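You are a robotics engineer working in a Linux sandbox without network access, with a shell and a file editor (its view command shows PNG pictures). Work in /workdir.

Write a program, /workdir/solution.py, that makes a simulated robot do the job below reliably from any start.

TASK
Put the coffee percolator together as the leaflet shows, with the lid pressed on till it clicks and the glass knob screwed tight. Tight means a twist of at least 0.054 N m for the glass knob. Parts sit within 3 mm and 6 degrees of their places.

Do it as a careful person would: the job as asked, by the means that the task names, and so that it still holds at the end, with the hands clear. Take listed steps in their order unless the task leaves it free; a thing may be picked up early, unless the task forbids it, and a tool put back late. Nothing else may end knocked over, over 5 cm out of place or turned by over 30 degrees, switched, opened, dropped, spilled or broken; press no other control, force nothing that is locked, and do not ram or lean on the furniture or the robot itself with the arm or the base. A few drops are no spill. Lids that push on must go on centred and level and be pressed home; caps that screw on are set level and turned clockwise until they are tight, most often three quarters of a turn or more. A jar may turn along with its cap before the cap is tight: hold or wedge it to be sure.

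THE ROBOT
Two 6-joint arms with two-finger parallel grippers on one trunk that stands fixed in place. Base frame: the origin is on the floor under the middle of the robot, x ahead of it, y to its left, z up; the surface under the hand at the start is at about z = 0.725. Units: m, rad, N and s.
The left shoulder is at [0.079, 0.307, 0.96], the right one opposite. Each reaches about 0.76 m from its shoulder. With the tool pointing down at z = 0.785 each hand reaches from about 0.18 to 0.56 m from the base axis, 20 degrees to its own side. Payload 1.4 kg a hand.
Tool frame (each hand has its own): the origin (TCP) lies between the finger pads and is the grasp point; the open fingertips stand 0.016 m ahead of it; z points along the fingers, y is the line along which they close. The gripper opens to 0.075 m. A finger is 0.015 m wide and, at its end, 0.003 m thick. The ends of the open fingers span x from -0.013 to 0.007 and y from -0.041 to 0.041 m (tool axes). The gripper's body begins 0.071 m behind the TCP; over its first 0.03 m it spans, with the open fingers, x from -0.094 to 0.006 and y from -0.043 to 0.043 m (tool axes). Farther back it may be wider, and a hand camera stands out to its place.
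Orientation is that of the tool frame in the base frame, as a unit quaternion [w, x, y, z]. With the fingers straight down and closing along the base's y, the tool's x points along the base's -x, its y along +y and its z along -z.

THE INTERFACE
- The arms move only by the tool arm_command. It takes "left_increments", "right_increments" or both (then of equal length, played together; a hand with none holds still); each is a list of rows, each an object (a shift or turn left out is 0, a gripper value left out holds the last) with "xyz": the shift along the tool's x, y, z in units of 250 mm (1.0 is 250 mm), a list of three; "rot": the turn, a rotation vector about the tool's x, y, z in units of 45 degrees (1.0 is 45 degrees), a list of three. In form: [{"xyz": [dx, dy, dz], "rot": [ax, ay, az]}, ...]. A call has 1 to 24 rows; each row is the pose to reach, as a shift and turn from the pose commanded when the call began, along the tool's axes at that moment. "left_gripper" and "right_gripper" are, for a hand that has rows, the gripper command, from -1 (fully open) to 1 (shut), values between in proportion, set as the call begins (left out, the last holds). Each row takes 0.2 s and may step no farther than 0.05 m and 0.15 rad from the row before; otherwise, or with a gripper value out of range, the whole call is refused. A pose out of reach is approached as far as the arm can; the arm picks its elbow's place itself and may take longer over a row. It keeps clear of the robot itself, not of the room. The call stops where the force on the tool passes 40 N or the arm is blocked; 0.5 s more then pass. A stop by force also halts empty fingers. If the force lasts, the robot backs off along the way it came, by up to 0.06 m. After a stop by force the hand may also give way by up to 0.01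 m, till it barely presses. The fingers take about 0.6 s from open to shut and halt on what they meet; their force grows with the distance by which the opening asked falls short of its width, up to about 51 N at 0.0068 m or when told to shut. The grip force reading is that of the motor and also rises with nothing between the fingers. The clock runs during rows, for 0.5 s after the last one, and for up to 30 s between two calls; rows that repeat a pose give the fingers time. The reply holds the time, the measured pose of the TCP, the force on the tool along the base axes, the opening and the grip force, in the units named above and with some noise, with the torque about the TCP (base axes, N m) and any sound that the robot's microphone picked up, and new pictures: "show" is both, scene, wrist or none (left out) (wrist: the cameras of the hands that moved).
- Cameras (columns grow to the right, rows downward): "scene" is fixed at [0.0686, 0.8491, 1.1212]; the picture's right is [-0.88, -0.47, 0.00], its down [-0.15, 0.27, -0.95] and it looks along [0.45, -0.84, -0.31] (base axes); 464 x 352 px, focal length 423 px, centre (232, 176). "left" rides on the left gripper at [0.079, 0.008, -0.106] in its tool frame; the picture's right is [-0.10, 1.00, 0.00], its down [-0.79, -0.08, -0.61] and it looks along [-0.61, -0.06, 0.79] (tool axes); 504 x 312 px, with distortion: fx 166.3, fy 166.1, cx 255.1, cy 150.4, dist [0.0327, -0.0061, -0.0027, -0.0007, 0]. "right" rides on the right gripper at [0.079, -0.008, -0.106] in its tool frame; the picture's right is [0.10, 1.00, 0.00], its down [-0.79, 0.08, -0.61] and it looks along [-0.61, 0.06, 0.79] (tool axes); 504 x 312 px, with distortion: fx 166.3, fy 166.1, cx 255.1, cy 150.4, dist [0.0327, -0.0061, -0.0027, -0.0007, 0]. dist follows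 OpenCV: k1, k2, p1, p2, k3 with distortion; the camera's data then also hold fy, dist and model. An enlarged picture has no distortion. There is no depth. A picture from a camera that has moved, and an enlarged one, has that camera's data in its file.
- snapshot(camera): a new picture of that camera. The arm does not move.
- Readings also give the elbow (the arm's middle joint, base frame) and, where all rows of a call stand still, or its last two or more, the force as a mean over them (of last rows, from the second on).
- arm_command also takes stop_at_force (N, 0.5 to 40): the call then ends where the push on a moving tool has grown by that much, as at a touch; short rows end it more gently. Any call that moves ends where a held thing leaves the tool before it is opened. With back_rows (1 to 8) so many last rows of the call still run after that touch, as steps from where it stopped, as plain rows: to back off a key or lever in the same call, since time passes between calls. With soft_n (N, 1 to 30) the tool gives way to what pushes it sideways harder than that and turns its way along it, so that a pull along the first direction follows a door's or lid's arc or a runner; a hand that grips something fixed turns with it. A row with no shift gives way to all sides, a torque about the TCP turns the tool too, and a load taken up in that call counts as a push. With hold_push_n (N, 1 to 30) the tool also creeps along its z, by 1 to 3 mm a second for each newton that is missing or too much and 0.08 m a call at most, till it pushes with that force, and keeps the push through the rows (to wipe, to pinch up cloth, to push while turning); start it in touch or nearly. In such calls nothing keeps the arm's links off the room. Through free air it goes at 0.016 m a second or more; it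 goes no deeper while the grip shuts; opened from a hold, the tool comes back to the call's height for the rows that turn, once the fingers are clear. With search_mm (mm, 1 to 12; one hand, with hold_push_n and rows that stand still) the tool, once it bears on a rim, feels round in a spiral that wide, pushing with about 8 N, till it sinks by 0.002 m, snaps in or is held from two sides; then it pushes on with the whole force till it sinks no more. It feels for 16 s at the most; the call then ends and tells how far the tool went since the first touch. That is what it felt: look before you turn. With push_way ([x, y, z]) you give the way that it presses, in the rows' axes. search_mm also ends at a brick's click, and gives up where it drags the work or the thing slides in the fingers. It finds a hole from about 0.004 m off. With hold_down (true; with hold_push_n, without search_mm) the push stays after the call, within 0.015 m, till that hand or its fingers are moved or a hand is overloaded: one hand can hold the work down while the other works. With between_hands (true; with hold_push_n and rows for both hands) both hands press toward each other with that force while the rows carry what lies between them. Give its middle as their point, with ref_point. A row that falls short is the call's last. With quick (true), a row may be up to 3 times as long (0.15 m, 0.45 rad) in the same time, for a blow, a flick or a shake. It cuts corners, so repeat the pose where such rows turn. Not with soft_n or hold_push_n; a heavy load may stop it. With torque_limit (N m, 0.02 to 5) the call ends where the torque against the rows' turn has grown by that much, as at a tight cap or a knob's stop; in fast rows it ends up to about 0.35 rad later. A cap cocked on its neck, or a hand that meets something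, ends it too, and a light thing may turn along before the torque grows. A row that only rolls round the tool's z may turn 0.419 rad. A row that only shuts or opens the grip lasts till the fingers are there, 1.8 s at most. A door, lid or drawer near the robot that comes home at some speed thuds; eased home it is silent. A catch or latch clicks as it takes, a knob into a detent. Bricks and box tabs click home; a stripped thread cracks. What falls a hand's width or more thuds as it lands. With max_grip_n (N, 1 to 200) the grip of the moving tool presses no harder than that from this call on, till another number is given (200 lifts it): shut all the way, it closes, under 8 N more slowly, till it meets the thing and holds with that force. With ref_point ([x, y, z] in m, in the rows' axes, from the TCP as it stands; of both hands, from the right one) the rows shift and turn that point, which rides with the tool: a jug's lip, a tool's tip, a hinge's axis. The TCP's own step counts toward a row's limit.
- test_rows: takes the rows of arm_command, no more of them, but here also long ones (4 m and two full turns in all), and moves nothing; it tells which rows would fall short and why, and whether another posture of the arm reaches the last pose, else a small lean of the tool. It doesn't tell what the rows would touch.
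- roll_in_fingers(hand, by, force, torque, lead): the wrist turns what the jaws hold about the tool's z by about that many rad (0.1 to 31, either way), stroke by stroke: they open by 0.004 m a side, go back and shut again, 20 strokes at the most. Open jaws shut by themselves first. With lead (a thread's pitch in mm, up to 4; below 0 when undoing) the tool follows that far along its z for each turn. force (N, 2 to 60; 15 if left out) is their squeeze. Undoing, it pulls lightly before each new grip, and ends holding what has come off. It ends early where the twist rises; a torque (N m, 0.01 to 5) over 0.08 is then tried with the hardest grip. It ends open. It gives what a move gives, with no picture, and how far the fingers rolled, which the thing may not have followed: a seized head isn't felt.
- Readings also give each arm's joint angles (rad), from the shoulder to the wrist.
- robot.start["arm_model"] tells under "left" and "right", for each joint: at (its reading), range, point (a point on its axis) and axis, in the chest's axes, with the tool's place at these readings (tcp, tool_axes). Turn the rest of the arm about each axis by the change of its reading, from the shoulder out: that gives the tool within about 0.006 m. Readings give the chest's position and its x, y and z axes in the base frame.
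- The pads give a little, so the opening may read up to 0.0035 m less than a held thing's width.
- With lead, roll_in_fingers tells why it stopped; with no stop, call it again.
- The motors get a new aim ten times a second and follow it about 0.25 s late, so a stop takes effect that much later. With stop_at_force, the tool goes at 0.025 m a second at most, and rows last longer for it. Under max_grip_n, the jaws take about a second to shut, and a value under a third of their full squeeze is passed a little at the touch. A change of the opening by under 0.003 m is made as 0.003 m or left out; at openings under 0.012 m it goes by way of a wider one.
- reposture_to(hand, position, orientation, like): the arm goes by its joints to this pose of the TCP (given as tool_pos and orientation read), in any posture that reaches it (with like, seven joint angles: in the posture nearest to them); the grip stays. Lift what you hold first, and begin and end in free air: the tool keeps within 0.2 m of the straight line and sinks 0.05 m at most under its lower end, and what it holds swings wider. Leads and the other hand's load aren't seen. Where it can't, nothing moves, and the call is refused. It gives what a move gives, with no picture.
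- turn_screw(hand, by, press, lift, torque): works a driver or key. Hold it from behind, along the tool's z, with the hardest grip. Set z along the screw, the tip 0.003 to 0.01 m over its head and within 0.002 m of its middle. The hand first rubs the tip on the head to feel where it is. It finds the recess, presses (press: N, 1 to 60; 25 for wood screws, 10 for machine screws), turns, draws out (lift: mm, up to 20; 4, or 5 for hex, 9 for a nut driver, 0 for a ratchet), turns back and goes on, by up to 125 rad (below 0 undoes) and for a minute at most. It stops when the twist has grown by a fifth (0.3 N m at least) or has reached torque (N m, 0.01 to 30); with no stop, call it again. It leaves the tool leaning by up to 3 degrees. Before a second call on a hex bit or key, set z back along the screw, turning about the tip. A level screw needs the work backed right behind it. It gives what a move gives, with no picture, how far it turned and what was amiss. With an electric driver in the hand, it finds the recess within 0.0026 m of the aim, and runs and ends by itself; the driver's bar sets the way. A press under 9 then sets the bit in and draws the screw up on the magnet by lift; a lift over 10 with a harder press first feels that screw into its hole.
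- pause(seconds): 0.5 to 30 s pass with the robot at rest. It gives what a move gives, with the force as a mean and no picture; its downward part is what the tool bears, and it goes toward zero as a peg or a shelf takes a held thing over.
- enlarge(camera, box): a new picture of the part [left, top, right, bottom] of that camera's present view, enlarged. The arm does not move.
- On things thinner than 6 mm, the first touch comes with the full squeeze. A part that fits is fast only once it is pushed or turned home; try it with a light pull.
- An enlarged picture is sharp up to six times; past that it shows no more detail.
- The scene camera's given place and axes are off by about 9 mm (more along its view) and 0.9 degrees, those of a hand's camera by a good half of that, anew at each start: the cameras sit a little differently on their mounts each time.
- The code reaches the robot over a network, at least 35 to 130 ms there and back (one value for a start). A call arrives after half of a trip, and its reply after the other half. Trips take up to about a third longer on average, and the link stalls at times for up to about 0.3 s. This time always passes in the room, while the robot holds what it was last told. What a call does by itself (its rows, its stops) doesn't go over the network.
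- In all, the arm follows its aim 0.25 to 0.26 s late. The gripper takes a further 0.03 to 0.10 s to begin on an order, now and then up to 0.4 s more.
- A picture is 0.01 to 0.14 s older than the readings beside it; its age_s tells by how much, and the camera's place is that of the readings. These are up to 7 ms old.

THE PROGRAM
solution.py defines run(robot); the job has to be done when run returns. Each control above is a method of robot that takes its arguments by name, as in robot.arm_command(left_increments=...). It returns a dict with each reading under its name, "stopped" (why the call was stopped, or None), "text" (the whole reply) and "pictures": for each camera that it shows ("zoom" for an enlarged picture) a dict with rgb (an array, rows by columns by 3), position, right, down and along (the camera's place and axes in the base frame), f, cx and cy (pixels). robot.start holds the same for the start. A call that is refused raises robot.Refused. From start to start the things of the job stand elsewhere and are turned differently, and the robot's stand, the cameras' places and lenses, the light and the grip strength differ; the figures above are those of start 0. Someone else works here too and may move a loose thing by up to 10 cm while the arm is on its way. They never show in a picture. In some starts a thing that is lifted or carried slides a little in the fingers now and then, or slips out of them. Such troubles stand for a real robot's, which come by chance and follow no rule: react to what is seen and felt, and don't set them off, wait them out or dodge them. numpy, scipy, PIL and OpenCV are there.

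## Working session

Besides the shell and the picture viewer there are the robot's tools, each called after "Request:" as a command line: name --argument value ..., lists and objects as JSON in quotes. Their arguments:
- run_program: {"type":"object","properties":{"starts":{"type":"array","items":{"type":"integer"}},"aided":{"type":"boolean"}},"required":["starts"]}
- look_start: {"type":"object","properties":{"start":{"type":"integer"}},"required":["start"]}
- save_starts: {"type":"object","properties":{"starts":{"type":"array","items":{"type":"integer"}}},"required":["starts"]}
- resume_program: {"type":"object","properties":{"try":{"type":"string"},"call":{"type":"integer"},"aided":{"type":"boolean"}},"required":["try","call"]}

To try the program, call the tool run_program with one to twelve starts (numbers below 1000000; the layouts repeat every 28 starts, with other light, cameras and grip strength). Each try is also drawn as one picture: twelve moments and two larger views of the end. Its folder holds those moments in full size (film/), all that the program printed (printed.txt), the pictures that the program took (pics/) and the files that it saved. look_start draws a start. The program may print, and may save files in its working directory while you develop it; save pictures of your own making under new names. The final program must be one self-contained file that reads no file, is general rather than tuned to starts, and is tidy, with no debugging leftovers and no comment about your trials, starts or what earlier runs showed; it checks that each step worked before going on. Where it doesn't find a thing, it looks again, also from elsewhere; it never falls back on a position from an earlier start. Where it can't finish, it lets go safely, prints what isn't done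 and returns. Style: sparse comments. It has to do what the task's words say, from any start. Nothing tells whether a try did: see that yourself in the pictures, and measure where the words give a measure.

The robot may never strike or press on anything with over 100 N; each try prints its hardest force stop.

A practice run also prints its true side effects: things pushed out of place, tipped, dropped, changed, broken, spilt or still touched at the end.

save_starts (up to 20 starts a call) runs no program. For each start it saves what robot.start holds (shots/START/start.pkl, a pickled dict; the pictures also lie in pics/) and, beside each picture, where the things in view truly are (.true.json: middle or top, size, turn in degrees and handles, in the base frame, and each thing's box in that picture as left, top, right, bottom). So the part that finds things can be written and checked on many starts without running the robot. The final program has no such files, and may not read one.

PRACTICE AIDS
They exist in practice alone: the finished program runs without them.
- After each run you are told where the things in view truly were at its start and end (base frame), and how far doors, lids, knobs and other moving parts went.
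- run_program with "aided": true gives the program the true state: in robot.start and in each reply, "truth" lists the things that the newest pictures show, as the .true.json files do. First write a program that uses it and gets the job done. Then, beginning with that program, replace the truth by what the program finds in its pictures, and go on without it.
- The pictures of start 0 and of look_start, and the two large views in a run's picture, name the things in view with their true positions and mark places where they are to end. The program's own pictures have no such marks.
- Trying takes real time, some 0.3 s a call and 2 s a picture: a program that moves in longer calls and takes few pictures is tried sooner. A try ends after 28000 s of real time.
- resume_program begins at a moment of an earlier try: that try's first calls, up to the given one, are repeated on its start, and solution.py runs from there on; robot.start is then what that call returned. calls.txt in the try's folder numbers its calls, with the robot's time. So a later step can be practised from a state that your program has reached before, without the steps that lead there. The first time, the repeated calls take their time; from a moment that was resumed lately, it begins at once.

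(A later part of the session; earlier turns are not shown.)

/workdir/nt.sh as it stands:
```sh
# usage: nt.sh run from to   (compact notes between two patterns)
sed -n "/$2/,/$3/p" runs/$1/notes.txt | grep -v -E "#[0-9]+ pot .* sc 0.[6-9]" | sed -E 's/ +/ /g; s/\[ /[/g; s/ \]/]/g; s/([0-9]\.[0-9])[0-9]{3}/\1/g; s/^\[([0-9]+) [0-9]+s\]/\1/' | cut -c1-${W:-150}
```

```bash
cd /workdir && cat src/e_world.py src/f_find.py
```

```text
# ---------------------------------------------------------------- the table top

def signed_distance(mask):
    mask = mask.astype(np.uint8)
    return cv2.distanceTransform(mask, cv2.DIST_L2, 5) - cv2.distanceTransform(1 - mask, cv2.DIST_L2, 5)


def blobs(mask, least):
    count, labels, stats, _ = cv2.connectedComponentsWithStats(mask.astype(np.uint8))
    return [labels == k for k in np.argsort(-stats[1:, 4]) + 1 if stats[k, 4] >= least]


def opened(mask, size):
    return cv2.morphologyEx(mask.astype(np.uint8), cv2.MORPH_OPEN, brush(size)) > 0


def board_coloured(tones):
    return np.minimum(tones[..., 1], tones[..., 2]) - tones[..., 0] > 0.12


class Table:
    """What lies on the table, seen from above."""

    def __init__(self, views):
        self.map = Map((0.16, -0.56), (0.94, 0.72), 2 * MM)
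        self.tones, self.seen = self.map.mosaic(views)
        self.tones = cv2.GaussianBlur(self.tones, (0, 0), 1)
        red, green, blue = np.moveaxis(self.tones, 2, 0)
        bright = green > np.median(green[self.seen]) - 0.7
        boards = np.zeros(red.shape, np.uint8)
        for blob in blobs(opened(board_coloured(self.tones) & bright, 7), 4000):
            corners = cv2.boxPoints(cv2.minAreaRect(cv2.findNonZero(blob.astype(np.uint8))))
            cv2.fillConvexPoly(boards, np.round(corners).astype(np.int32), 1)
        self.on_board = signed_distance(opened(boards, 13)) * self.map.step
        beakers = opened((green - blue > 0.75) | ((green - blue > 0.2) & (green - red > 0.12)), 9)
        self.beakers = beakers & (self.on_board < -0.02) & (self.map.xy[..., 1] < -0.25)
        self.off_beakers = -signed_distance(self.beakers) * self.map.step
        cv2.fillConvexPoly(boards, cv2.convexHull(cv2.findNonZero(boards)), 1)
        self.among_boards = signed_distance(boards) * self.map.step
        looks = np.dstack([red - green, green - blue, 0.3 * green])
        unlike_wood = looks - np.median(looks[self.seen & (np.abs(self.among_boards + 0.03) < 0.02)], 0)
        top = blobs(opened((norm(unlike_wood) < 0.13) & self.seen, 5) | (self.among_boards > -6 * MM), 0)[0]
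        self.top = np.logical_or.accumulate(np.logical_or.accumulate(top)[:, ::-1], 1)[:, ::-1] & self.seen
        pale = (cv2.blur(unlike_wood[..., :2].sum(2), (9, 9)) < -0.12) & bright & self.top
        drawn = cv2.blur(np.abs(cv2.blur(green, (3, 3)) - cv2.blur(green, (13, 13))) * opened(pale, 15), (41, 41)) > 0.015
        behind = (self.map.xy > [0.56, -0.26]).all(2) & (self.among_boards < -0.02)
        self.leaflet = opened(np.logical_or.accumulate(opened(pale & drawn & behind, 25)), 59)
        self.leaflet_top = self.leaflet * (TABLE + 1.4 * self.map.step * np.cumsum(self.leaflet, 0))  # it leans back

    def height(self, points, room=0.0):
        return np.where(self.map.pick(self.on_board, points) > -room, BOARD, TABLE)

    def offset(self, view, point, bodies):
        """The shift that brings the boards, as a close view shows them near this point, onto the map."""
        patch = Map(point[:2] - 0.05, point[:2] + 0.05, 2 * MM)
        mask, uv = view.unblocked(), view.project(patch.points(BOARD))
        for body in bodies:
            cv2.fillConvexPoly(mask, cv2.convexHull(view.project(body.hull()).astype(np.int32)), 0)
        seen = sample(mask, uv, cv2.INTER_NEAREST) > 0
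        shifts = lattice([0.026, 0.026, 0], MM * 2)
        wrong = (self.map.pick(self.on_board, patch.points(BOARD)[seen] + shifts[:, None]) > 0) != board_coloured(sample(view.tones(2), uv))[seen]
        return shifts[np.argmin(wrong.sum(1) + (norm(shifts) / (3 * MM)) ** 2)]

    def rest(self, body):
        """The height of what this body rests on."""
        inside = self.map.pick(self.on_board, body.middle)
        if body.shape is STEM and body.lying:
            return float(self.height(body.p))
        if abs(inside) > body.shape.radius + 4 * MM or (abs(inside) > 4 * MM and not 6 < body.tilt < 45):
            return BOARD if inside > 0 else TABLE
        return TABLE if 6 < body.tilt < 45 or body.lowest < (TABLE + BOARD) / 2 else BOARD

    def clearance(self, points, radii):
        """How far these balls are from the table and what stands fixed near it, and how far from the boards."""
        over_beakers = np.maximum(self.map.pick(self.off_beakers, points), points[..., 2] - TABLE - 0.095)
        over_boards = np.maximum(points[..., 2] - BOARD, -self.map.pick(self.on_board, points) - MM)
        return np.min([points[..., 2] - TABLE, over_beakers, off_robot(points)], 0) - radii, over_boards - radii


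def off_robot(points):
    """How far these points are from the arms' bases and from the shelf that bears them."""
    x, y, z = np.moveaxis(points, -1, 0)
    return np.minimum(np.maximum(x - 0.175, z - 0.86), np.hypot(x - SHOULDER["left"][0], np.abs(y) - SHOULDER["left"][1]) - 0.05)


def hand_balls(gap):
    """Balls that cover the hand: their middles in the tool frame, and their radii."""
    balls = [(-0.044, 0, -0.18, 0.045), (-0.044, 0, -0.25, 0.045), (0.04, 0, -0.125, 0.025)]
    balls += [(0.097, y, -0.128, 0.022) for y in (-0.008, 0.008)]
    balls += [(x, y, z, 0.028) for x in (-0.068, -0.02) for y in (-0.022, 0.022) for z in (-0.09, -0.13)]
    for z in MM * np.array([16, 12, 7, 0, -8, -17, -28, -40, -52]):
        far, near, thick = (np.interp(-z, -FINGER[:, 0], FINGER[:, k]) for k in (1, 2, 3))
        r = thick / 2
        for x in np.linspace(far + r, near - r, int((near - far) / (thick + 3 * MM)) + 2):
            balls += [(x, side * (gap / 2 + r), min(z, TIP[2] - r), r) for side in (-1, 1)]
    balls = np.array(balls)
    return balls[:, :3], balls[:, 3]


def gap_to(body, points, radii):
    return (body.distance(points) - radii).min(-1)


class World:
    """Where things are, and which poses of a hand are free."""

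    def __init__(self):
        self.table = None
        self.bodies = {}
        self.fitted = []
        self.bare = np.float32(1)  # the least clutter yet seen at each place
        self.missed = []  # where parts were looked for in vain
        self.fittings = np.zeros((0, 4))  # balls on the pot's handle and spout, about its foot

    @property
    def pot(self):
        return self.bodies[POT]

    @property
    def wanted(self):
        return next((shape for shape in PARTS if shape not in self.fitted), None)

    def move_pot(self, by):
        for shape in {POT, *self.fitted} & set(self.bodies):
            self.bodies[shape] = self.bodies[shape].shifted(by)

    def in_pot(self, point):
        return norm((point - self.pot.p)[:2]) < POT.radius

    def odds(self, shape):
        """A map of how likely a place is for this part, whatever the pictures show there."""
        table = self.table
        odds = np.interp(table.among_boards, [-0.26, -0.14, -0.04], [0.1, 0.6, 1]) * (1 - 0.9 * table.leaflet)
        for lead in self.missed:
            odds[norm(table.map.xy - lead.middle[:2]) < 0.025] *= 0.6 if lead.shape is shape else 1
        return odds

    def find_handle(self, views):
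        """The handle is the dark bar that stands off the pot; the spout is opposite."""
        ways = np.radians(np.arange(0, 360, 4))
        points = self.pot.p + level(ways)[:, None] * HANDLE[:, :1] + UP * HANDLE[:, 1:]
        total = count = 0
        for view in views:
            uv = view.project(points)
            rays = points[:, :, None] + unit(view.p - points)[:, :, None] * np.arange(0, 0.15, 0.01)[:, None]
            seen = (sample(view.unblocked(), uv, cv2.INTER_NEAREST) > 0) & (Body(COVERED, self.pot.p).distance(rays) > 0).all(2)
            total = total + seen * (sample(view.tones(1), uv).max(2) - np.median(view.tones(1)))
            count = count + seen
        way = ways[np.argmin(total.sum(1) / (count.sum(1) + 3))]
        self.fittings = np.array([[*(r * level(way) + z * UP), 0.013] for r, z in (*HANDLE, *SPOUT)])
        return way

    def seat(self, shape, over=0.0):
        return Body(shape, self.pot.at(SEAT[shape] + over))

    def around(self, shape):
        return [body for other, body in self.bodies.items() if other is not shape]

    def clearance(self, arm, points, radii, but=None, both=True):
        """For each set of balls, how far it stays from all things above the table."""
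        free = np.full(points.shape[:-2], 0.1)
        for body in self.around(but):
            near = norm(points - body.middle).min(-1) < body.shape.radius + body.shape.height / 2 + 0.08
            if near.any():
                free[near] = np.minimum(free[near], gap_to(body, points[near], radii))
        balls = self.fittings + np.r_[self.pot.p, 0] if POT in self.bodies else []
        if both:
            coarse = np.array([[-0.01, 0, -0.025], [-0.03, 0, -0.1], [0.08, 0, -0.125], [-0.044, 0, -0.22]])
            balls = [*balls, *np.c_[carried(arm.other.pose(), coarse), [0.05, 0.075, 0.04, 0.06]]]
        for *middle, radius in balls:
            free = np.minimum(free, (norm(points - middle) - radii).min(-1) - radius)
        return free

    def rate(self, arm, poses, gap, body=None, least=5 * MM, back=0.04):
        """The cost of each pose, infinite where the hand can't be or can't get there; body is the part between its fingers."""
        away = shifted(poses, back * retreat(poses))
        q = arm.calibration.joints(poses)
        margin = np.minimum(joint_margin(q), joint_margin(arm.calibration.joints(away)))
        cost = 0.25 * q[:, 5] ** 2 + 1.5 * (q[:, 4] - np.pi / 2) ** 2 + 3 * np.maximum(0.3 - margin, 0)
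        cost += 100 * np.maximum(1 - q[:, 2], 0) ** 2
        if body:
            cost += 40 * poses.R[:, 2, 1] ** 2 * body.lying + 8 * np.maximum(poses.R[:, 2, 2] + 0.85, 0)
        cost[(margin < 0.03) | (poses.R[:, 2, 2] > -0.2)] = np.inf
        middles, radii = hand_balls(gap)
        ample = radii + 0.3 * np.maximum(radii - 3 * MM, 0)  # the bulky parts lie far from what is aimed at
        for stage in ("table", "part", "things"):
            open_ = np.isfinite(cost)
            points = carried(Pose(poses.p[open_], poses.R[open_]), middles)
            if not open_.any():
                break
            if stage == "table":
                free, off_boards = np.min(self.table.clearance(points, ample), -1)
                cost[open_] += np.where((free < MM) | (off_boards < -4 * MM), np.inf, 1500 * np.maximum(1.5 * MM - off_boards, 0))
                cost[open_] += 100 * np.maximum(self.table.map.pick(self.table.leaflet_top, points) + radii - points[..., 2], 0).max(-1)
            elif stage == "part" and body and not arm.held:
                cost[open_] += np.where(gap_to(body, points, radii) < 0.7 * MM, np.inf, 0)
            elif stage == "things":
                free = self.clearance(arm, points, radii, body and body.shape, both=False)
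                cost[open_] += np.where(free < least, np.inf, 100 * np.maximum(4 * least - free, 0))
                if back and not self.in_pot(body.middle):
                    free = [self.clearance(arm, points + rise * UP, ample, body.shape, both=False) for rise in (0, 0.05)]
                    cost[open_] += 400 * np.maximum(0.012 - np.minimum(*free), 0)
        return cost

    def route(self, arm, goal, but=None):
        """Joint angles that lead clear of everything to this pose."""
        middles, radii = hand_balls(arm.gap())
        if arm.held:
            extra = np.vstack([arm.held.hull()[::2], np.linspace(arm.held.p, arm.held.top, 12)])
            middles, radii = np.vstack([middles, extra]), np.r_[radii, np.full(len(extra), 3 * MM)]

        def free(path):
            poses = [compose(arm.calibration.local, forward(arm.hand, q + arm.calibration.error(q))) for q in path]
            points = carried(Pose(np.array([p.p for p in poses]), np.array([p.R for p in poses])), middles)
            return np.minimum(self.clearance(arm, points, radii, but), np.min(self.table.clearance(points, radii), (0, -1)))

        def raised(pose, berth):
            steps, aside = [[arm.calibration.joints(pose)]], berth * unit((pose.p - self.pot.p) * [1, 1, 0])
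            for rise in (0.03, 0.07, 0.12, 0.17, 0.23):
                inward = np.arange(0, 0.25, 0.01)[:, None] * -level(heading(arm.hand, pose.p))
                q = arm.calibration.joints(Pose(pose.p + rise * UP + aside + inward, np.tile(pose.R, (len(inward), 1, 1))))
                if (joint_margin(q) > 0.04).any():
                    steps.append(steps[-1] + [q[np.argmax(joint_margin(q) > 0.04)]])
            return steps

        ends = free([arm.calibration.joints(pose) for pose in (arm.pose(), goal)])
        best, best_slack = None, -np.inf
        ways = [sorted((up + down[::-1] for up in raised(arm.pose(), a) for down in raised(goal, b)), key=len)
                for a, b in ((0, 0), (0, 0.03), (0.03, 0), (0.04, 0.04))]
        for stops in sum(ways, []):
            path = [q for a, b in zip(stops, stops[1:]) for q in arm.joint_path(a, b)]
            fine = np.vstack([np.linspace(a, b, 3, endpoint=False) for a, b in zip(stops[:1] + path, path)])
            moved = [np.abs(fine - end).max(1) for end in (stops[0], stops[-1])]
            need = np.minimum(0.02, np.minimum(*(end - 2 * MM + 0.03 * d for end, d in zip(ends, moved))))
            slack = (free(fine) - need).min()
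            if slack > best_slack:
                best, best_slack = path, slack
            if slack >= 0:
                break
        if best_slack < -8 * MM:
            raise Trouble("no clear way for the hand")
        return best

    def viewpoint(self, arm, point, distance, slant, but=None, ahead=(10, 16, 22), turned=0.0):
        """A pose whose camera sees this point from about this distance and angle to the vertical, and its cost."""
        ways, pitches, aheads = combinations(np.radians(np.arange(-100, 101, 20)), np.arange(-10, 61, 5), ahead)
        R = tool_axes(heading(arm.hand, point) + ways, pitches)
        rays = (R @ np.stack([-np.sin(np.radians(aheads)), 0 * aheads, np.cos(np.radians(aheads))], -1)[..., None])[..., 0]
        poses = Pose(point - distance * rays - R @ arm.calibration.mount().p, R)
        cost = self.rate(arm, poses, OPEN, least=0.02, back=0) + ((pitches + aheads - slant) / 12) ** 2 + 0.5 * (ways - turned) ** 2
        sight = point - rays[:, None] * np.linspace(0.03, distance, 30)[:, None]
        cost += 20 * (self.clearance(arm, sight, 0.0, but, both=False) < 0.012) * (but is not POT)
        k = np.argmin(cost)
        return Pose(poses.p[k], poses.R[k]), cost[k]


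def retreat(pose):
    return unit(UP - 0.6 * pose.R[..., 2])


# ---------------------------------------------------------------- choosing grips and regrips

LEANS = np.arange(-180, 180, 5)


def axes_about(axis, y):
    x = unit(np.cross(y, axis))
    return np.stack([x, np.cross(axis, x), axis], -1)


def holding(shape, grip, lean):
    """The part in the tool frame when it is taken at this grip, the tool leaning so from the part's axis."""
    height, _, depth = shape.grips[grip]
    height, axis = (shape.height / 2, np.eye(3)[1]) if height < 0 else (height, tool_axes(0.0, lean)[2])
    return Body(shape, TIP + [1.3 * MM - 0.25 * depth, 0, -depth] - height * axis, axis)


def endwise(held):
    return abs(held.axis[1]) > 0.7


def between_pads(held):
    """The held part set square between the pads."""
    axis = unit(held.axis * ([0, 1, 0] if endwise(held) else [1, 0, 1]))
    return Body(held.shape, held.middle * [1, 0, 1] - axis * held.shape.height / 2, axis)


def poses_for(held, body, step=15):
    """The tool poses, all round the body's axis, that bring what is held to it."""
    side = np.cross(UP, body.axis) if norm(body.axis[:2]) > 1e-6 else np.array([0, 1.0, 0])
    spins = turn(np.outer(np.radians(np.arange(0, 360, step)), UP))
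    R = axes_about(body.axis, side) @ spins @ axes_about(held.axis, np.eye(3)[0 if endwise(held) else 1]).T
    return Pose(body.p - R @ held.p, R)


def opening(shape, grip):
    return shape.grips[grip, 1] + 0.014


class Planner:
    """Finds the cheapest chain of grips and put-downs that ends with the left hand ready to fit a part."""

    def __init__(self, world, arms):
        self.world, self.arms = world, arms
        self.shunned = []  # where a put-down went wrong

    def costs(self, arm, body, back=0.04):
        """For each grip and lean, the cost of the best way to hold this body."""
        shape, costs = body.shape, []
        for grip in range(len(shape.grips)):
            options = [poses_for(holding(shape, grip, lean), body) for lean in LEANS]
            poses = Pose(*(np.concatenate(column) for column in zip(*options)))
            cost = self.world.rate(arm, poses, opening(shape, grip), body, back=back)
            costs.append(cost.reshape(len(LEANS), -1).min(1) + 0.5 * grip + REGRIP * (shape.grips[grip, 0] < 0))
        return np.array(costs)

    def fitting_costs(self, shape):
        arm = self.arms["left"]
        costs = self.costs(arm, self.world.seat(shape, STAGE[shape] - SEAT[shape]), back=0.0)
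        costs[1 if shape is STEM else 2:] = np.inf
        return costs + np.where(np.abs(LEANS - 22) < 20, ((LEANS - 20) / 5) ** 2, np.inf)

    def spots(self, shape, lying):
        """Free flat places for a put-down, the handiest first."""
        table = self.world.table
        points = table.map.points(TABLE)[::8, ::8].reshape(-1, 3)
        points[:, 2] = table.height(points)
        size = shape.radius + 0.012
        flat = np.minimum(table.map.pick(table.among_boards, points), np.abs(table.map.pick(table.on_board, points))) > size
        points = points[flat]
        free = self.world.clearance(self.arms["left"], points[:, None] + [[0, 0, 0.005], [0, 0, 0.1]], 0.0, shape, both=False)
        reach = [norm((points - SHOULDER[hand])[:, :2]) for hand in HANDS]
        cost = 30 * np.maximum(shape.radius + 0.07 - free, 0) + 8 * np.maximum(reach[0] - 0.42, 0) + 10 * np.maximum(0.3 - reach[0], 0)
        cost += 8 * np.maximum(reach[1] - 0.48, 0) * (shape is not STEM) + 15 * np.maximum(0.35 - points[:, 0], 0)
        cost += 1e3 * (free < shape.radius + 0.02) + sum(2 * (norm(points - spot) < 0.05) for spot in self.shunned)
        return [points[k] for k in peaks(-cost, points, 0.06, 3 if lying else 5) if cost[k] < 1e3]

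    def rests(self, shape, lying):
        if not lying:
            return [Body(shape, spot) for spot in self.spots(shape, lying)]
        bodies = []
        for spot in self.spots(shape, lying):
            for way in np.radians(np.arange(0, 360, 30)):
                body = laid(shape, spot, way, 98 if shape is STEM else 90)
                body = body.set_on(self.world.table.height(body.p))
                line = np.linspace(body.p, body.top, 12)
                if (self.world.table.map.pick(self.world.table.among_boards, line).min() > 0.01
                        and self.world.clearance(self.arms["left"], line[None], shape.radius, shape, both=False)[0] > 0.02):
                    bodies.append(body)
        return bodies

    def plan(self, body):
        """The arm, grip and lean to take this body with, and where to put it down (None: fit it now)."""
        shape = body.shape
        ends = [body, flipped(body)] if shape is SPRING and body.lying else [body]
        goal = {"left": self.fitting_costs(shape), "right": np.inf}
        places, tables = list(ends), [{hand: self.costs(arm, end) for hand, arm in self.arms.items()} for end in ends]
        for lying in (None, False, True):
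            if lying is not None:
                rests = self.rests(shape, lying)
                places += rests
                tables += [{hand: self.costs(arm, rest) for hand, arm in self.arms.items()} for rest in rests]
            slack = SLACK.get(shape, 0) // 5
            loose = [{hand: np.min([np.roll(c, k, 1) + abs(k) for k in range(-slack, slack + 1)], 0) for hand, c in t.items()} for t in tables]
            rest_cost = np.array([np.min(t["left"] + goal["left"]) for t in tables])
            for _ in range(3):
                onward = {hand: np.min([np.full_like(goal["left"], np.inf)] + [t[hand] + c + REGRIP for t, c in zip(loose, rest_cost)][len(ends):], 0)
                          for hand in HANDS}
                rest_cost = np.minimum(rest_cost, [min(np.min(t[hand] + onward[hand]) for hand in HANDS) for t in tables])
            if rest_cost[:len(ends)].min() < (REGRIP if lying is None else 4 * REGRIP if not lying else np.inf):
                break
        else:
            raise Trouble(f"no grip on the {shape.name}")
        first = int(np.argmin(rest_cost[:len(ends)]))
        options = [(tables[first]["left"] + goal["left"], "left", None)]
        options += [(tables[first][hand] + loose[k][hand] + rest_cost[k] + REGRIP, hand, places[k])
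                    for k in range(len(ends), len(places)) for hand in HANDS]
        cost, hand, place = min(options, key=lambda option: option[0].min())
        grip, lean = np.unravel_index(cost.argmin(), cost.shape)
        return ends[first], self.arms[hand], grip, LEANS[lean], place

    def way_out(self, arm):
        """A place where this hand can put down what it holds: upright if that can be, at worst where it was taken."""
        shape = arm.held.shape
        for lying in (False, True):
            for place in self.rests(shape, lying):
                if np.isfinite(self.world.rate(arm, poses_for(arm.held, place), arm.gap() + 0.009, place)).any():
                    return place
        return arm.taken


REGRIP = 6.0


def flipped(body):
    return Body(body.shape, body.top, -body.axis, body.score)


def laid(shape, middle, way, tilt):
    """A part at rest over this spot, its top tilted this way."""
    axis = np.sin(np.radians(tilt)) * level(way) + np.cos(np.radians(tilt)) * UP
    return Body(shape, middle - axis * shape.height / 2, axis).set_on(middle[2])


# ---------------------------------------------------------------- finding the parts

def plane_edges(grid, views, z):
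    """The views' edge directions, laid onto a level plane."""
    total, count = 0, 10
    for view in views:
        rgb, seen = grid.lay(view, z)
        distance = norm(grid.points(z) - view.p)
        weight = seen * (distance < 0.55) / distance ** 2
        total = total + directions(cv2.GaussianBlur(log_tones(rgb), (0, 0), 1), 1) * weight[..., None]
        count = count + weight
    return (total / count[..., None]).astype(np.float32)


def align_arms(views, calibrations):
    """Turn both arms about their bases until they agree on the edges that lie between them."""
    grid, reach = Map((0.16, -0.28), (0.66, 0.28), 2 * MM), 20
    swings = np.array([np.cross(UP, [0.4, 0, 0] - SHOULDER[c.hand])[:2] for c in calibrations]).T * [-1, 1]
    for _ in range(2):
        fields = [plane_edges(grid, [v for v in views if v.calibration is c], TABLE + 4 * MM) for c in calibrations]
        first, second = (field - cv2.GaussianBlur(field, (0, 0), 5) for field in fields)
        scores = cv2.matchTemplate(first, second[reach:-reach, reach:-reach], cv2.TM_CCORR)
        shift = (np.array(np.unravel_index(scores.argmax(), scores.shape)) - reach) * grid.step
        note('align', shift * 1000)
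        for c, yaw in zip(calibrations, np.linalg.solve(swings, shift)):
            c.values[0] += yaw
        for view in views:
            view.place()


def rings(field, radius):
    """How well a circle of this radius (in cells) lies on edges."""
    y, x = np.mgrid[-32:33, -32:33]
    d = np.hypot(x, y) + 1e-6
    band = np.exp(-((d - radius) / 1.2) ** 2)
    band /= band.sum() * d * d
    return cv2.filter2D(field[..., 0], -1, band * (x * x - y * y)) + cv2.filter2D(field[..., 1], -1, band * 2 * x * y)


def excess(layer, core, surround):
    """How far each spot stands out over all that lies round it (sizes in cells)."""
    circle = cv2.circle(np.zeros((2 * surround + 1,) * 2, np.uint8), (surround, surround), surround, 1)
    return np.clip(cv2.GaussianBlur(layer, (0, 0), core) - cv2.dilate(cv2.blur(layer, (3, 3)), circle), 0, 0.3)


def spots(grid, views, sizes):
    """A map of clutter, and for each size a map of spots that are greyer, lighter or darker than their ground."""
    totals, count = 0, 30
    for view in views:
        rgb, seen = grid.lay(view, TABLE + 0.017)
        distance = norm(grid.points(TABLE) - view.p)
        weight = cv2.erode(seen.astype(np.uint8), np.ones((9, 9), np.uint8)) * (distance < 0.55) / distance ** 4
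        tones = log_tones(cv2.medianBlur(rgb, 5))
        odd, grey = tones - log_tones(cv2.medianBlur(rgb, 31)), tones.mean(2)
        layers = [np.minimum(np.ptp(odd, axis=2) + 0.3 * np.abs(odd.mean(2)), 0.2)]
        layers += [excess(-np.ptp(tones, axis=2), *size) + 0.3 * (excess(grey, *size) + excess(-grey, *size)) for size in sizes]
        totals, count = totals + weight * np.array(layers), count + weight
    return [cv2.GaussianBlur(total / count, (0, 0), 1.5) for total in totals]


def coils(grid, views):
    """A map of where enlarged pictures show a patch of fine stripes."""
    layer = 0
    for view in views:
        pixel = (view.p[2] - TABLE) / -view.R[2, 2] / view.f[0]
        solid = cv2.erode(view.with_texture(SPRING.texture / pixel).layers[..., 3], brush(6 * MM / pixel)) - 0.2
        layer = np.maximum(layer, sample(solid * (view.unblocked() > 0), view.project(grid.points(TABLE + 0.012))))
    return layer


def likelihoods(world, views, enlarged):
    """A map for each part, in the order in which they are best told from the rest."""
    grid = world.table.map
    high, middle, low = (plane_edges(grid, views, TABLE + z) for z in (0.135, 0.045, 0.013))
    clutter, stem, knob, spring = spots(grid, views, [(4, 20), (3, 16), (1.5, 10)])
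    fresh = np.maximum(excess(np.maximum(clutter - world.bare, 0), 1.5, 16) - 0.015, 0)
    world.bare = np.minimum(world.bare, cv2.dilate(clutter, np.ones((5, 5), np.uint8)))
    cells = MM / grid.step
    maps = {POT: rings(high, 46.6 * cells), BASKET: rings(middle, 35 * cells), LID: rings(low, 49.5 * cells),
            DISC: rings(low, 28.4 * cells) + rings(low, 12 * cells), PLATE: rings(low, 37.4 * cells),
            STEM: rings(low, 24 * cells) + 2 * stem, KNOB: knob, SPRING: spring + coils(grid, enlarged)}
    return {shape: (layer + fresh * (shape is world.wanted)) * world.odds(shape) for shape, layer in maps.items()}


def resting(lead, table):
    """The ways in which a part may rest near this lead, in families of like poses."""
    shape, centre = lead.shape, lead.p if lead.shape is STEM else lead.middle
    spot = np.r_[centre[:2], table.height(centre)]
    if shape not in RESTS:
        return [[Body(shape, spot)] + [Body(shape, spot + 2 * MM * UP, UP + 0.2 * level(way)) for way in np.arange(6) * np.pi / 3]]
    ways = np.radians({STEM: np.arange(0, 360, 6), SPRING: np.arange(0, 180, 15), KNOB: np.arange(0, 360, 20)}[shape])
    families = [[laid(shape, spot, way, tilt) for way in (ways if tilt % 180 else ways[:1])] for tilt in RESTS[shape]]
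    return [[body.shifted((spot - body.p) * [1, 1, 0] * (shape is STEM)) for body in family] for family in families]


def best_views(views, point, count):
    def worth(view):
        uv = view.project(point + 0.03 * level(np.arange(4) * np.pi / 2))
        return (sample(view.unblocked(), uv[None], cv2.INTER_NEAREST) > 0).all() / norm(view.p - point)
    return sorted(views, key=worth)[-count:]


def find_leads(world, views, enlarged):
    """For each loose part, the bodies that may be it, likeliest first; the first goes into the world."""
    table, leads = world.table, {}
    points = table.map.points(TABLE).reshape(-1, 3)
    points[:, 2] = table.height(points)
    allowed = (table.top & (table.off_beakers > 0.02)).ravel()
    layers = {shape: np.where(allowed, layer.ravel(), -1) for shape, layer in likelihoods(world, views, enlarged).items()
              if shape not in world.fitted}
    world.bodies = {shape: body for shape, body in world.bodies.items() if shape is POT or shape in world.fitted}
    shape = COVERED if LID in world.fitted else POT
    pots = [Body(shape, np.r_[points[k, :2], TABLE]) for k in peaks(layers.pop(POT), points, 0.025, 2)]
    pot = max((locate([body], best_views(views, body.top, 4), Doubt(8 * MM, 0.1, 0.1 * MM)) for body in pots), key=lambda body: body.score)
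    if POT in world.bodies:
        world.move_pot((pot.p - world.pot.p) * [1, 1, 0])
    else:
        world.bodies[POT] = Body(POT, np.r_[pot.p[:2], TABLE])
    for shape, scores in layers.items():
        free = np.all([norm((points - point)[:, :2]) > body.shape.radius + 8 * MM
                       for body in world.around(shape) for point in np.linspace(body.p, body.top, 6)], 0)
        found = peaks(np.where(free, scores, -1), points, 0.025, 6)
        if shape is KNOB and SPRING in layers:  # from afar these two look alike, so they are placed as a pair
            found.sort(key=lambda k: -scores[k] - layers[SPRING][free & (norm(points - points[k]) > 0.025)].max())
        bodies = [Body(shape, points[k]) for k in found]
        if shape is SPRING:
            bodies.insert(1, Body(shape, world.bodies[KNOB].p))
        if shape is STEM:
            bodies = [locate(sum(resting(body, table), []), best_views(views, body.p, 2), Doubt(0.012, 3, 2 * MM), world.around(shape))
                      for body in bodies]
            bodies.sort(key=lambda body: -body.score * table.map.pick(world.odds(shape), body.p) ** 0.5)
        leads[shape], world.bodies[shape] = bodies, bodies[0]
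    return leads
```

```bash
cd /workdir && W=150 ./nt.sh 032_start123 "===== spring" "TROUBLE the spring is not" 
```

```text
126 ===== spring
130 #26 examine right spring sc 0.72 d [5.3 4.3 -5.6] da 90.6 tilt 90.6 [0.42 0.72]
133 #27 examine right spring sc 0.72 d [4. -1.2 -0.1] da 89.5 tilt 89.5 [0.35 0.72]
133 offset [0. 4. 0.] -20.002
133 TROUBLE no grip on the spring
204 #28 stock pot [0.508 0.103] stem [0.509 0.103] basket [0.534 0.438] lid [0.524 -0.132] disc [0.552 -0.252] plate [0.666 0.394] knob [0.372 -0.25] 
208 #29 examine right spring sc 0.68 d [3.2 10.7 -5.2] da 90.0 tilt 90.0 [0.37 0.68]
211 #30 examine right spring sc 0.74 d [1.8 11.5 -4.6] da 91.0 tilt 91.0 [0.38 0.74]
211 offset [0. 4. 0.] -24.7
211 plan right 3 -180 (array([0.372, -0.135, 0.74]), array([-0.5 , 0.87, 0.]))
215 #31 sight right spring sc 0.67 d [0.3 1.5 -4.3] da 2.7 tilt 90.0
217 press 2 None [0.6 -0.0 0.7] [-1.0, 0.7, 4.9] None
217 felt -0.4
220 #32 sight right spring sc 0.67 d [1.2 3.9 0.8] da 2.0 tilt 90.0
225 gripped 15.5 [-0.4 -0.5 -1.3]
227 #33 held right spring sc 0.61 d [-0. -0. 0.] da 0.1 tilt 89.9
229 #34 held right spring sc 0.77 d [0.2 -0.3 1.2] da 2.7 tilt 90.4
231 press 2 None [0.3 -0.1 0.7] [0.6, -0.3, 4.7] None
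231 put down [-1.0 0.0 4.2]
236 #35 examine right spring sc 0.58 d [-0.8 -0.4 -1.8] da 2.7 tilt 89.8 [0.15 0.58]
239 #36 examine right spring sc 0.74 d [-3.8 5. -4.7] da 2.5 tilt 90.1 [0.34 0.74]
239 offset [-2. 0. 0.] 14.0
239 plan left 0 -40 (array([0.384, 0.032, 0.725]), array([0., 0., 1.]))
244 #37 sight left spring sc 0.83 d [-3.7 -15.1 -4.2] da 3.7 tilt 88.2
246 press 2 None [0.3 -0.1 0.7] [-1.4, 0.3, 4.7] None
246 felt -3.6
250 #38 sight left spring sc 0.87 d [2.1 1.2 1.4] da 2.5 tilt 88.9
252 gripped 0.0 [-0.1 -0.4 0.0]
252 TROUBLE the grip on the spring missed
334 #39 stock pot [0.511 0.095] stem [0.511 0.095] basket [0.534 0.438] lid [0.524 -0.132] disc [0.552 -0.252] plate [0.666 0.394] knob [0.37 -0.25] s
341 #44 seated spring sc 0.08 d [-0.4 0.3 63.3] da 1.2 tilt 1.2
345 #45 examine right spring sc 0.64 d [1.5 1.7 -4.6] da 89.4 tilt 89.4 [0.15 0.64]
348 #46 examine right spring sc 0.69 d [0.8 5.3 -5.2] da 89.8 tilt 89.8 [0.33 0.69]
348 offset [0. 2. 0.] 18.002
348 plan left 0 -40 (array([0.384, 0.032, 0.725]), array([0., 0., 1.]))
353 #47 sight left spring sc 0.80 d [4.6 -21.1 -7.6] da 6.2 tilt 88.7
353 TROUBLE the spring is not where it was seen
```

```bash
cd /workdir && cat src/g_hands.py
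```

```text
# ---------------------------------------------------------------- handling

def bring(pose, here, there):
    """The tool pose that keeps the same hold on a body after it has gone from here to there."""
    R = swing(here.axis, there.axis)
    return Pose(there.p + R @ (pose.p - here.p), R @ pose.R)


def note(*words):
    pass


class Hands:
    """Finding, taking and putting down the loose parts."""

    def __init__(self, robot):
        self.rig = Rig(robot)
        self.left, self.right = self.arms = tuple(self.rig.arms.values())
        self.world = World()
        self.planner = Planner(self.world, self.rig.arms)
        self.leads, self.rounds = {}, 0

    def photograph(self):
        """A round of pictures of the table, each round from slightly other places."""
        views, swerve = [], 7 * np.sin(2.2 * self.rounds)
        self.rounds += 1
        for reach, bearing, *rest in SURVEY:
            self.rig.move_both({arm: survey_pose(arm.hand, reach, bearing + swerve, *rest) for arm in self.arms})
            views += [arm.snapshot() for arm in self.arms]
        return views

    def calibrate(self):
        fingers = {arm: [] for arm in self.arms}
        for k, (place, gap) in enumerate(((6, 0.03), (0, 0.06), (2, 0.04), (7, 0.05))):
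            self.rig.move_both({arm: survey_pose(arm.hand, *SURVEY[place]) for arm in self.arms})
            for arm in self.arms:
                arm.grip(gap)
                tips = np.array([[0, side * arm.gap() / 2, z] for side in (-1, 1) for z in (0.016, -0.005)])
                fingers[arm].append(arm.zoom(carried(arm.pose(), tips), 0.02))
                arm.grip(OPEN)
            if k and min([calibrate_mount(fingers[arm], arm.calibration) for arm in self.arms]) > 0.5:
                break
        views = []
        for _ in range(3):
            views += self.photograph()
            misfit = calibrate(views, [arm.calibration for arm in self.arms])
            note('calibration', k, misfit)
            if misfit < 2.5 * MM:
                break
        align_arms(views, [arm.calibration for arm in self.arms])
        self.take_stock(views[-2 * len(SURVEY):])

    def scan(self, views):
        """Enlarged pictures of the table, patch by patch, each taken from where it was seen best."""
        table, first = self.world.table, 17 * self.rounds % 60
        patches = table.map.points(TABLE)[first::60, first::60].reshape(-1, 3)
        patches = patches[(table.map.pick(table.among_boards, patches) > -0.12)
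                          & (table.map.pick(signed_distance(table.top), patches) > -25)]
        sources, enlarged = [best_views(views, patch, 1 + self.rounds % 2)[0] for patch in patches], []
        for view in dict.fromkeys(sources):
            arm = self.rig.arms[view.calibration.hand]
            self.rig.move_both({arm: view.tool})
            enlarged += [arm.zoom(patch, 0.072) for patch, source in zip(patches, sources) if source is view]
        return enlarged

    def take_stock(self, views, enlarged=()):
        self.world.table = Table(views)
        self.leads = find_leads(self.world, views, enlarged)
        self.world.find_handle(views)
        note('stock', views)

    def look_around(self):
        for arm in self.arms:
            self.park(arm)
            arm.grip(OPEN)
        views = self.photograph()
        self.take_stock(views, self.scan(views) if self.world.wanted is SPRING else ())

    def travel(self, arm, goal, but=None):
        path = self.world.route(arm, goal, but)
        arm.follow(path + path[-1:])

    def park(self, arm):
        goal = survey_pose(arm.hand, *PARK)
        if norm(arm.pose().p - goal.p) > 0.03:
            self.travel(arm, goal)
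        arm.move_on()

    def best_pose(self, arm, held, bodies, gap, back=0.04):
        options = [poses_for(held, body, 5 if body.lying else 15) for body in bodies]
        costs = [self.world.rate(arm, poses, gap, body, back=back) + angle(body.axis, bodies[0].axis) / 5
                 for poses, body in zip(options, bodies)]
        k, j = np.unravel_index(np.argmin(costs), np.shape(costs))
        if not np.isfinite(costs[k][j]):
            raise Trouble(f"there is no free pose for the {held.shape.name}")
        return Pose(options[k].p[j], options[k].R[j])

    def ground(self, arm, view, seen, spot):
        """Set a fitted part down at this spot of the map, and the hand with it. The smaller the part, the less
        its distance is to be trusted: what it lacks in height is shared between that and the hand's height."""
        surface = self.world.table.rest(seen.shifted((spot - seen.middle) * [1, 1, 0]))
        if seen.shape in (SPRING, KNOB):
            if abs(seen.axis[2]) > 0.985:
                seen = seen.moved(about(seen.middle, rotvec(swing(seen.axis, np.sign(seen.axis[2]) * UP))))
            doubt = (seen.middle - view.p) * 0.3 * MM / seen.shape.radius
            seen = seen.shifted((surface - seen.lowest) * doubt * doubt[2] / (doubt[2] ** 2 + (3 * MM) ** 2))
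        body = self.world.bodies[seen.shape] = seen.shifted(spot - seen.middle).set_on(surface)
        arm.correct(Pose(body.p - seen.p, np.eye(3)))
        return body

    def feel_table(self, arm):
        """Touch the table with the fingertips to learn how high the hand truly is."""
        arm.touch_down()
        middles, radii = hand_balls(arm.gap())
        points = carried(arm.pose(), middles)
        error = min(((points[:, 2] - radii - self.world.table.height(points, room)).min() for room in (-5 * MM, 5 * MM)), key=abs)
        note('felt', error * 1000)
        arm.correct(Pose(-np.clip(error, -9 * MM, 9 * MM) * UP, np.eye(3)))

    def examine(self, lead):
        """Look closely at a place where a part may be. Returns the best fit there."""
        shape, body, sights = lead.shape, lead, []
        self.world.bodies[shape] = lead
        for arm in self.arms:
            arm.move_on()
        looks = ((15, 0.0), (40, 0.8)) if shape in (SPRING, KNOB) or lead.lying else ((38, 0.0),)
        misses = sum(other.shape is shape and norm(other.middle - lead.middle) < 0.03 for other in self.world.missed)
        for k, (slant, turned) in enumerate(looks):
            points = {arm: self.world.viewpoint(arm, body.middle, 0.17 + shape.height / 2, slant, shape, turned=turned)
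                      for arm in (self.arms if k == 0 else [arm])}
            arm = min(points, key=lambda arm: points[arm][1] - (1.5 + misses) * (arm is self.arms[misses % 2]))
            if not np.isfinite(points[arm][1]):
                return Body(shape, lead.p, lead.axis)
            self.park(arm.other)
            self.travel(arm, points[arm][0])
            arm.grip(OPEN)
            families = resting(body, self.world.table)
            view = arm.zoom(body.hull(), 0.06 if shape is STEM and lead.lying and not k else 0.028)
            doubt = Doubt(0.008 if k else 0.017, 7, max(4 * MM, shape.radius / 4), 2)
            fits = [locate(family, [view], doubt, self.world.around(shape)) for family in families]
            sights.append((view, fits))
            scores = np.mean([[fit.score for fit in fits] for _, fits in sights], 0)
            view, body = max(((view, fits[scores.argmax()]) for view, fits in sights), key=lambda sight: sight[1].score)
            note('examine', arm.hand, view, body, lead, np.round([fit.score for fit in fits], 2))
        body.score = scores.max()
        if any(norm((other.middle - body.middle)[:2]) < other.shape.radius for other in self.world.around(shape) if other.shape not in RESTS):
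            body.score *= 0.7
        if body.score < SEEN:
            return body
        offset = self.world.table.offset(view, body.middle, [body, *self.world.around(shape)])
        note('offset', offset * 1000, self.world.table.map.pick(self.world.table.on_board, body.middle + offset) * 1000)
        return self.ground(arm, view, body, body.middle + offset)

    def inspect(self, shape, count):
        """Find a part at one of its likeliest places."""
        fits = []
        for lead in self.leads[shape][:count + 2 * (shape in RESTS)]:
            fits.append(self.examine(lead))
            if fits[-1].score > (0.55 if shape is KNOB else 0.62):
                break
            self.world.missed.append(lead)
        body = self.world.bodies[shape] = max(fits, key=lambda fit: fit.score - 0.03 * fits.index(fit))
        if body.score < SEEN:
            raise Trouble(f"the {shape.name} is not where it was seen")
        if shape is SPRING and norm((body.middle - self.world.bodies[KNOB].middle)[:2]) < 0.02:
            self.leads[KNOB].pop(0)
            self.world.bodies[KNOB] = self.leads[KNOB][0]
        return body

    def pick(self, arm, body, grip, lean):
        shape = body.shape
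        in_pot = self.world.in_pot(body.middle)
        held, gap = holding(shape, grip, lean), opening(shape, grip)
        pose = self.best_pose(arm, held, [body], gap)
        away = UP if in_pot else retreat(pose)
        self.park(arm.other)
        self.travel(arm, shifted(pose, 0.045 * away))
        arm.grip(gap)
        for back, shift in ((0.045, 0.018), (0.015, 4 * MM)):
            if shape is SPRING and back < 0.04 and not in_pot:
                arm.move(shifted(pose, (body.lowest + 8 * MM - (pose.p + pose.R @ TIP)[2]) * UP), 6 * MM)
                self.feel_table(arm)
            arm.settle(shifted(pose, back * away), 1.5 * MM)
            view = arm.zoom(body.hull(), 1.3 * shift)
            doubt = Doubt(shift, 7 if 20 < body.tilt < 170 else 3, 2 * MM + shift / 4, 2)
            seen = follow_up(body, [view], doubt, doubt._replace(off_shift=2 * MM + 0.6 * shift), self.world.around(shape))
            note('sight', arm.hand, view, seen, body)
            if seen.score < SEEN - 0.05 or norm((seen.middle - body.middle)[:2]) > 0.02:
                raise Trouble(f"the {shape.name} is not where it was seen")
            seen = seen if in_pot else self.ground(arm, view, seen, body.middle)
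            pose, body = bring(pose, body, seen), seen
        arm.settle(pose, 0.8 * MM, 4 * MM)
        arm.grip(0)
        note('gripped', arm.gap() * 1000, (arm.pose().p - pose.p) * 1000)
        if abs(arm.gap() - shape.grips[grip, 1] + MM) > 3 * MM:
            raise Trouble(f"the grip on the {shape.name} missed")
        arm.held, arm.taken = held.shifted((pose.p - arm.pose().p) @ pose.R * [1, 0, 1]), body
        self.world.bodies.pop(shape, None)
        self.raise_load(arm)

    def raise_load(self, arm):
        """Lift the held part off the table or out of the pot, and measure it."""
        if not self.world.in_pot(arm.load().middle):
            self.lift(arm, arm.pose())
            return self.check_hold(arm)
        for _ in range(2):
            rise = (self.world.pot.p - arm.load().p)[2] + STAGE[arm.held.shape]
            arm.move(shifted(arm.pose(), max(rise, 0) * UP), 8 * MM)
            self.check_hold(arm)

    def check_hold(self, arm, views=None):
        """Measure how the part lies in the fingers; it may have slid down or swung."""
        shape, hull = arm.held.shape, arm.load().hull()
        if arm.gap() < 4 * MM:
            raise Trouble(f"the {shape.name} slipped out of the fingers")
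        views = views or [arm.zoom(np.vstack([hull, hull - 0.01 * UP]), 8 * MM)]
        tool, others = views[0].tool, self.world.around(shape)
        guess = between_pads(arm.held).moved(tool)
        tip, hinge = tool.p + tool.R @ TIP, tool.R[:, 1]
        body = follow_up(guess, views, Doubt(0.8 * MM, 0.5, 0.5 * MM, 1, hinge), Doubt(4 * MM, 6, MM, 2, hinge), others)
        if body.score < 0.62:
            down = hinge * hinge[2] - UP
            slid = [guess.shifted(d * down) for d in np.arange(0, np.clip(guess.hull()[:, 2].max() - tip[2], MM, 0.03), 6 * MM)]
            swung = [guess.moved(about(tip, hinge * np.radians(a))) for a in range(-40, 41, 10) if a]
            other = locate(slid + swung, views, Doubt(5 * MM, 6, MM, 2, hinge), others)
            body = other if other.score > body.score + 0.08 else body
        note('held', arm.hand, views, body, guess)
        if body.score < 0.3:
            raise Trouble(f"the {shape.name} is not in the fingers as it was")
        arm.held = body.moved(invert(tool))

    def release(self, arm):
        body, pose = arm.load(), arm.pose()
        arm.held = None
        self.world.bodies[body.shape] = body
        self.withdraw(arm, pose)

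    def withdraw(self, arm, pose):
        """Open the fingers a little and lift the hand clear."""
        arm.grip(min(arm.gap() + 0.009, OPEN))
        self.lift(arm, pose)

    def lift(self, arm, pose):
        if self.world.in_pot(pose.p):
            arm.move(shifted(pose, max(self.world.pot.p[2] + 0.2 - pose.p[2], 0.03) * UP), 8 * MM)
        elif pose.p[2] < TABLE + 0.17:
            arm.move(shifted(pose, 0.04 * retreat(pose)), 8 * MM)

    def put_down(self, arm, place):
        shape = place.shape
        self.planner.shunned.append(place.middle)
        arm.move_on()
        leaning = [Body(shape, place.p, place.axis + np.tan(np.radians(tilt)) * place.R @ level(way)).set_on(place.lowest)
                   for tilt in range(5, SLACK.get(shape, 0) + 6, 5) for way in np.arange(12) * np.pi / 6]
        pose = self.best_pose(arm, arm.held, [place] + leaning, arm.gap() + 0.009)
        goal = arm.held.moved(pose)
        self.park(arm.other)
        self.travel(arm, shifted(pose, 0.04 * retreat(pose)))
        self.check_hold(arm)
        pose = bring(pose, arm.held.moved(pose), goal)
        arm.settle(shifted(pose, 13 * MM * UP), 2 * MM, 8 * MM)
        arm.touch_down()
        note('put down', (arm.pose().p - pose.p) * 1000)
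        self.release(arm)
        self.world.bodies[shape] = place
        self.planner.shunned.pop()

    def fetch(self, shape, count):
        """Get a part into the left hand, held the way it goes in."""
        body = self.inspect(shape, count)
        for _ in range(6):
            body, arm, grip, lean, place = self.planner.plan(body)
            note('plan', arm.hand, grip, lean, place and (place.p.round(3), place.axis.round(2)))
            self.pick(arm, body, grip, lean)
            if not place:
                return
            self.put_down(arm, place)
            self.leads[shape] = [place]
            body = self.inspect(shape, 1)
        raise Trouble(f"the {shape.name} could not be brought upright")

    def empty_hands(self):
        """Set down what is still held, and lift the hands clear."""
        for arm in self.arms:
            if arm.held and arm.gap() > 4 * MM:
                self.raise_load(arm)
                self.put_down(arm, self.planner.way_out(arm))
            else:
                arm.held = None
                self.withdraw(arm, arm.pose())
```

```bash
cd /workdir && W=150 ./nt.sh 032_start123 "TROUBLE the spring is not" "===== basket" | grep -v -E "examine|offset|stock|press"; ls runs/032_start123/ov | sed -n 25,75p | tr '\n' ' '
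```

```text
353 TROUBLE the spring is not where it was seen
442 plan left 0 -40 (array([0.384, 0.032, 0.725]), array([0., 0., 1.]))
448 #51 sight left spring sc 0.82 d [-8.1 -11.7 -4.4] da 8.5 tilt 88.5
450 felt -3.5
454 #52 sight left spring sc 0.89 d [2.3 -1.5 1.6] da 1.5 tilt 89.3
458 gripped 0.0 [-0.092 -0.1 -0.0]
458 TROUBLE the grip on the spring missed
548 #58 seated spring sc 0.09 d [-0.2 0.5 -2.1] da 2.7 tilt 2.7
555 plan left 0 -40 (array([0.384, 0.032, 0.725]), array([0., 0., 1.]))
560 #61 sight left spring sc 0.84 d [-11.1 -15.8 -3.6] da 0.6 tilt 89.8
562 felt -4.3
566 #62 sight left spring sc 0.90 d [3.1 -0.9 1.5] da 0.5 tilt 90.3
571 gripped 0.0 [-1.1 0.4 -0.2]
571 TROUBLE the grip on the spring missed
650 plan left 0 -40 (array([0.384, 0.032, 0.725]), array([0., 0., 1.]))
655 #66 sight left spring sc 0.81 d [-5.6 -4.3 -3.8] da 1.9 tilt 89.5
657 felt -4.3
660 #67 sight left spring sc 0.88 d [3.2 -1.3 1.8] da 0.7 tilt 90.2
663 gripped 0.0 [0.7 -0.9 -0.666]
663 TROUBLE the grip on the spring missed
757 plan left 0 -40 (array([0.384, 0.032, 0.725]), array([0., 0., 1.]))
762 #71 sight left spring sc 0.85 d [-8.5 -11.2 -3.6] da 1.0 tilt 89.9
764 felt -4.9
767 #72 sight left spring sc 0.90 d [3.2 -2. 2.] da 0.4 tilt 90.3
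772 gripped 0.0 [0.067 -0.7 0.0]
772 TROUBLE the grip on the spring missed
862 plan left 0 -40 (array([0.384, 0.032, 0.725]), array([0., 0., 1.]))
867 #76 sight left spring sc 0.84 d [-6.7 -7.4 -4.1] da 1.1 tilt 89.8
869 felt -4.6
873 #77 sight left spring sc 0.90 d [3.8 0.8 1.6] da 0.5 tilt 90.2
880 gripped 0.0 [-0.5 -0.434 0.0]
880 TROUBLE the grip on the spring missed
1010 plan right 0 -45 (array([0.384, -0.128, 0.733]), array([0., 0., 1.]))
1017 #93 sight right spring sc 0.72 d [-1.1 -0.8 0.3] da 2.3 tilt 89.7
1019 felt 1.9
1021 #94 sight right spring sc 0.79 d [2.5 -4. -1.1] da 1.4 tilt 90.0
1024 gripped 13.6 [0.5 0.1 0.8]
1026 #95 held right spring sc 0.86 d [0.2 -0. -0.5] da 1.2 tilt 90.8
1028 #96 held right spring sc 0.89 d [0. 0.3 -0.1] da 0.1 tilt 5.0
1030 put down [-0.9 -0.6 9.4]
1038 plan left 0 20 None
1043 #99 sight left spring sc 0.81 d [-5.3 -8. -1.6] da 0.9 tilt 0.9
1046 felt -4.7
1049 #100 sight left spring sc 0.90 d [3.4 -2.9 2.6] da 0.8 tilt 0.8
1052 gripped 14.8 [0.2 0.7 -1.396]
1054 #101 held left spring sc 0.89 d [0.2 -0.2 0.5] da 0.1 tilt 0.1
1061 #106 held left spring sc 0.73 d [-0.2 -0.1 -0.] da 0.1 tilt 0.5
1061 #107 stem stem sc 0.69 d [0.1 -0.1 0.1] da 0.1 tilt 0.2
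1065 #110 held left spring sc 0.78 d [-0.1 -0.2 -0.] da 0.0 tilt 0.1
1065 #111 stem stem sc 0.71 d [0.1 -0. -0.5] da 0.2 tilt 0.1
1065 aim [-0.6 -0.1] 0.6 0.1
1071 #114 held left spring sc 0.82 d [0.2 -0.2 -0.1] da 0.1 tilt 0.1
1071 #115 stem stem sc 0.67 d [-0.3 -0. 0.] da 0.1 tilt 0.2
1071 entered 131.75 [-1.3 -0.5] 0.1
1081 foot [-0.343 -0.4 67.2]
1088 #120 seated spring sc 0.79 d [0.1 -0.1 -0.5] da 1.4 tilt 1.4
1088 #121 stem stem sc 0.65 d [0.1 -0.2 0.] da 0.2 tilt 0.3
 TRUTH spring [-0. 0.] [65. 81.] tilt 180 yaw -159.0 pot [0.514, 0.112, 0.792] 113.0 0
1088 ===== basket
024a_pot.jpg 025a_seated.jpg 025b_seated.jpg 026a_examine.jpg 027a_examine.jpg 028_stock.jpg 029a_examine.jpg 030a_examine.jpg 031a_sight.jpg 032a_sight.jpg 033a_held.jpg 034a_held.jpg 035a_examine.jpg 036a_examine.jpg 037a_sight.jpg 038a_sight.jpg 039_stock.jpg 040a_pot.jpg 041a_pot.jpg 042a_pot.jpg 043a_pot.jpg 044a_seated.jpg 044b_seated.jpg 045a_examine.jpg 046a_examine.jpg 047a_sight.jpg 048_stock.jpg 049a_examine.jpg 050a_examine.jpg 051a_sight.jpg 052a_sight.jpg 053_stock.jpg 054a_pot.jpg 055a_pot.jpg 056a_pot.jpg 057a_pot.jpg 058a_seated.jpg 058b_seated.jpg 059a_examine.jpg 060a_examine.jpg 061a_sight.jpg 062a_sight.jpg 063_stock.jpg 064a_examine.jpg 065a_examine.jpg 066a_sight.jpg 067a_sight.jpg 068_stock.jpg 069a_examine.jpg 070a_examine.jpg 071a_sight.jpg 
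```

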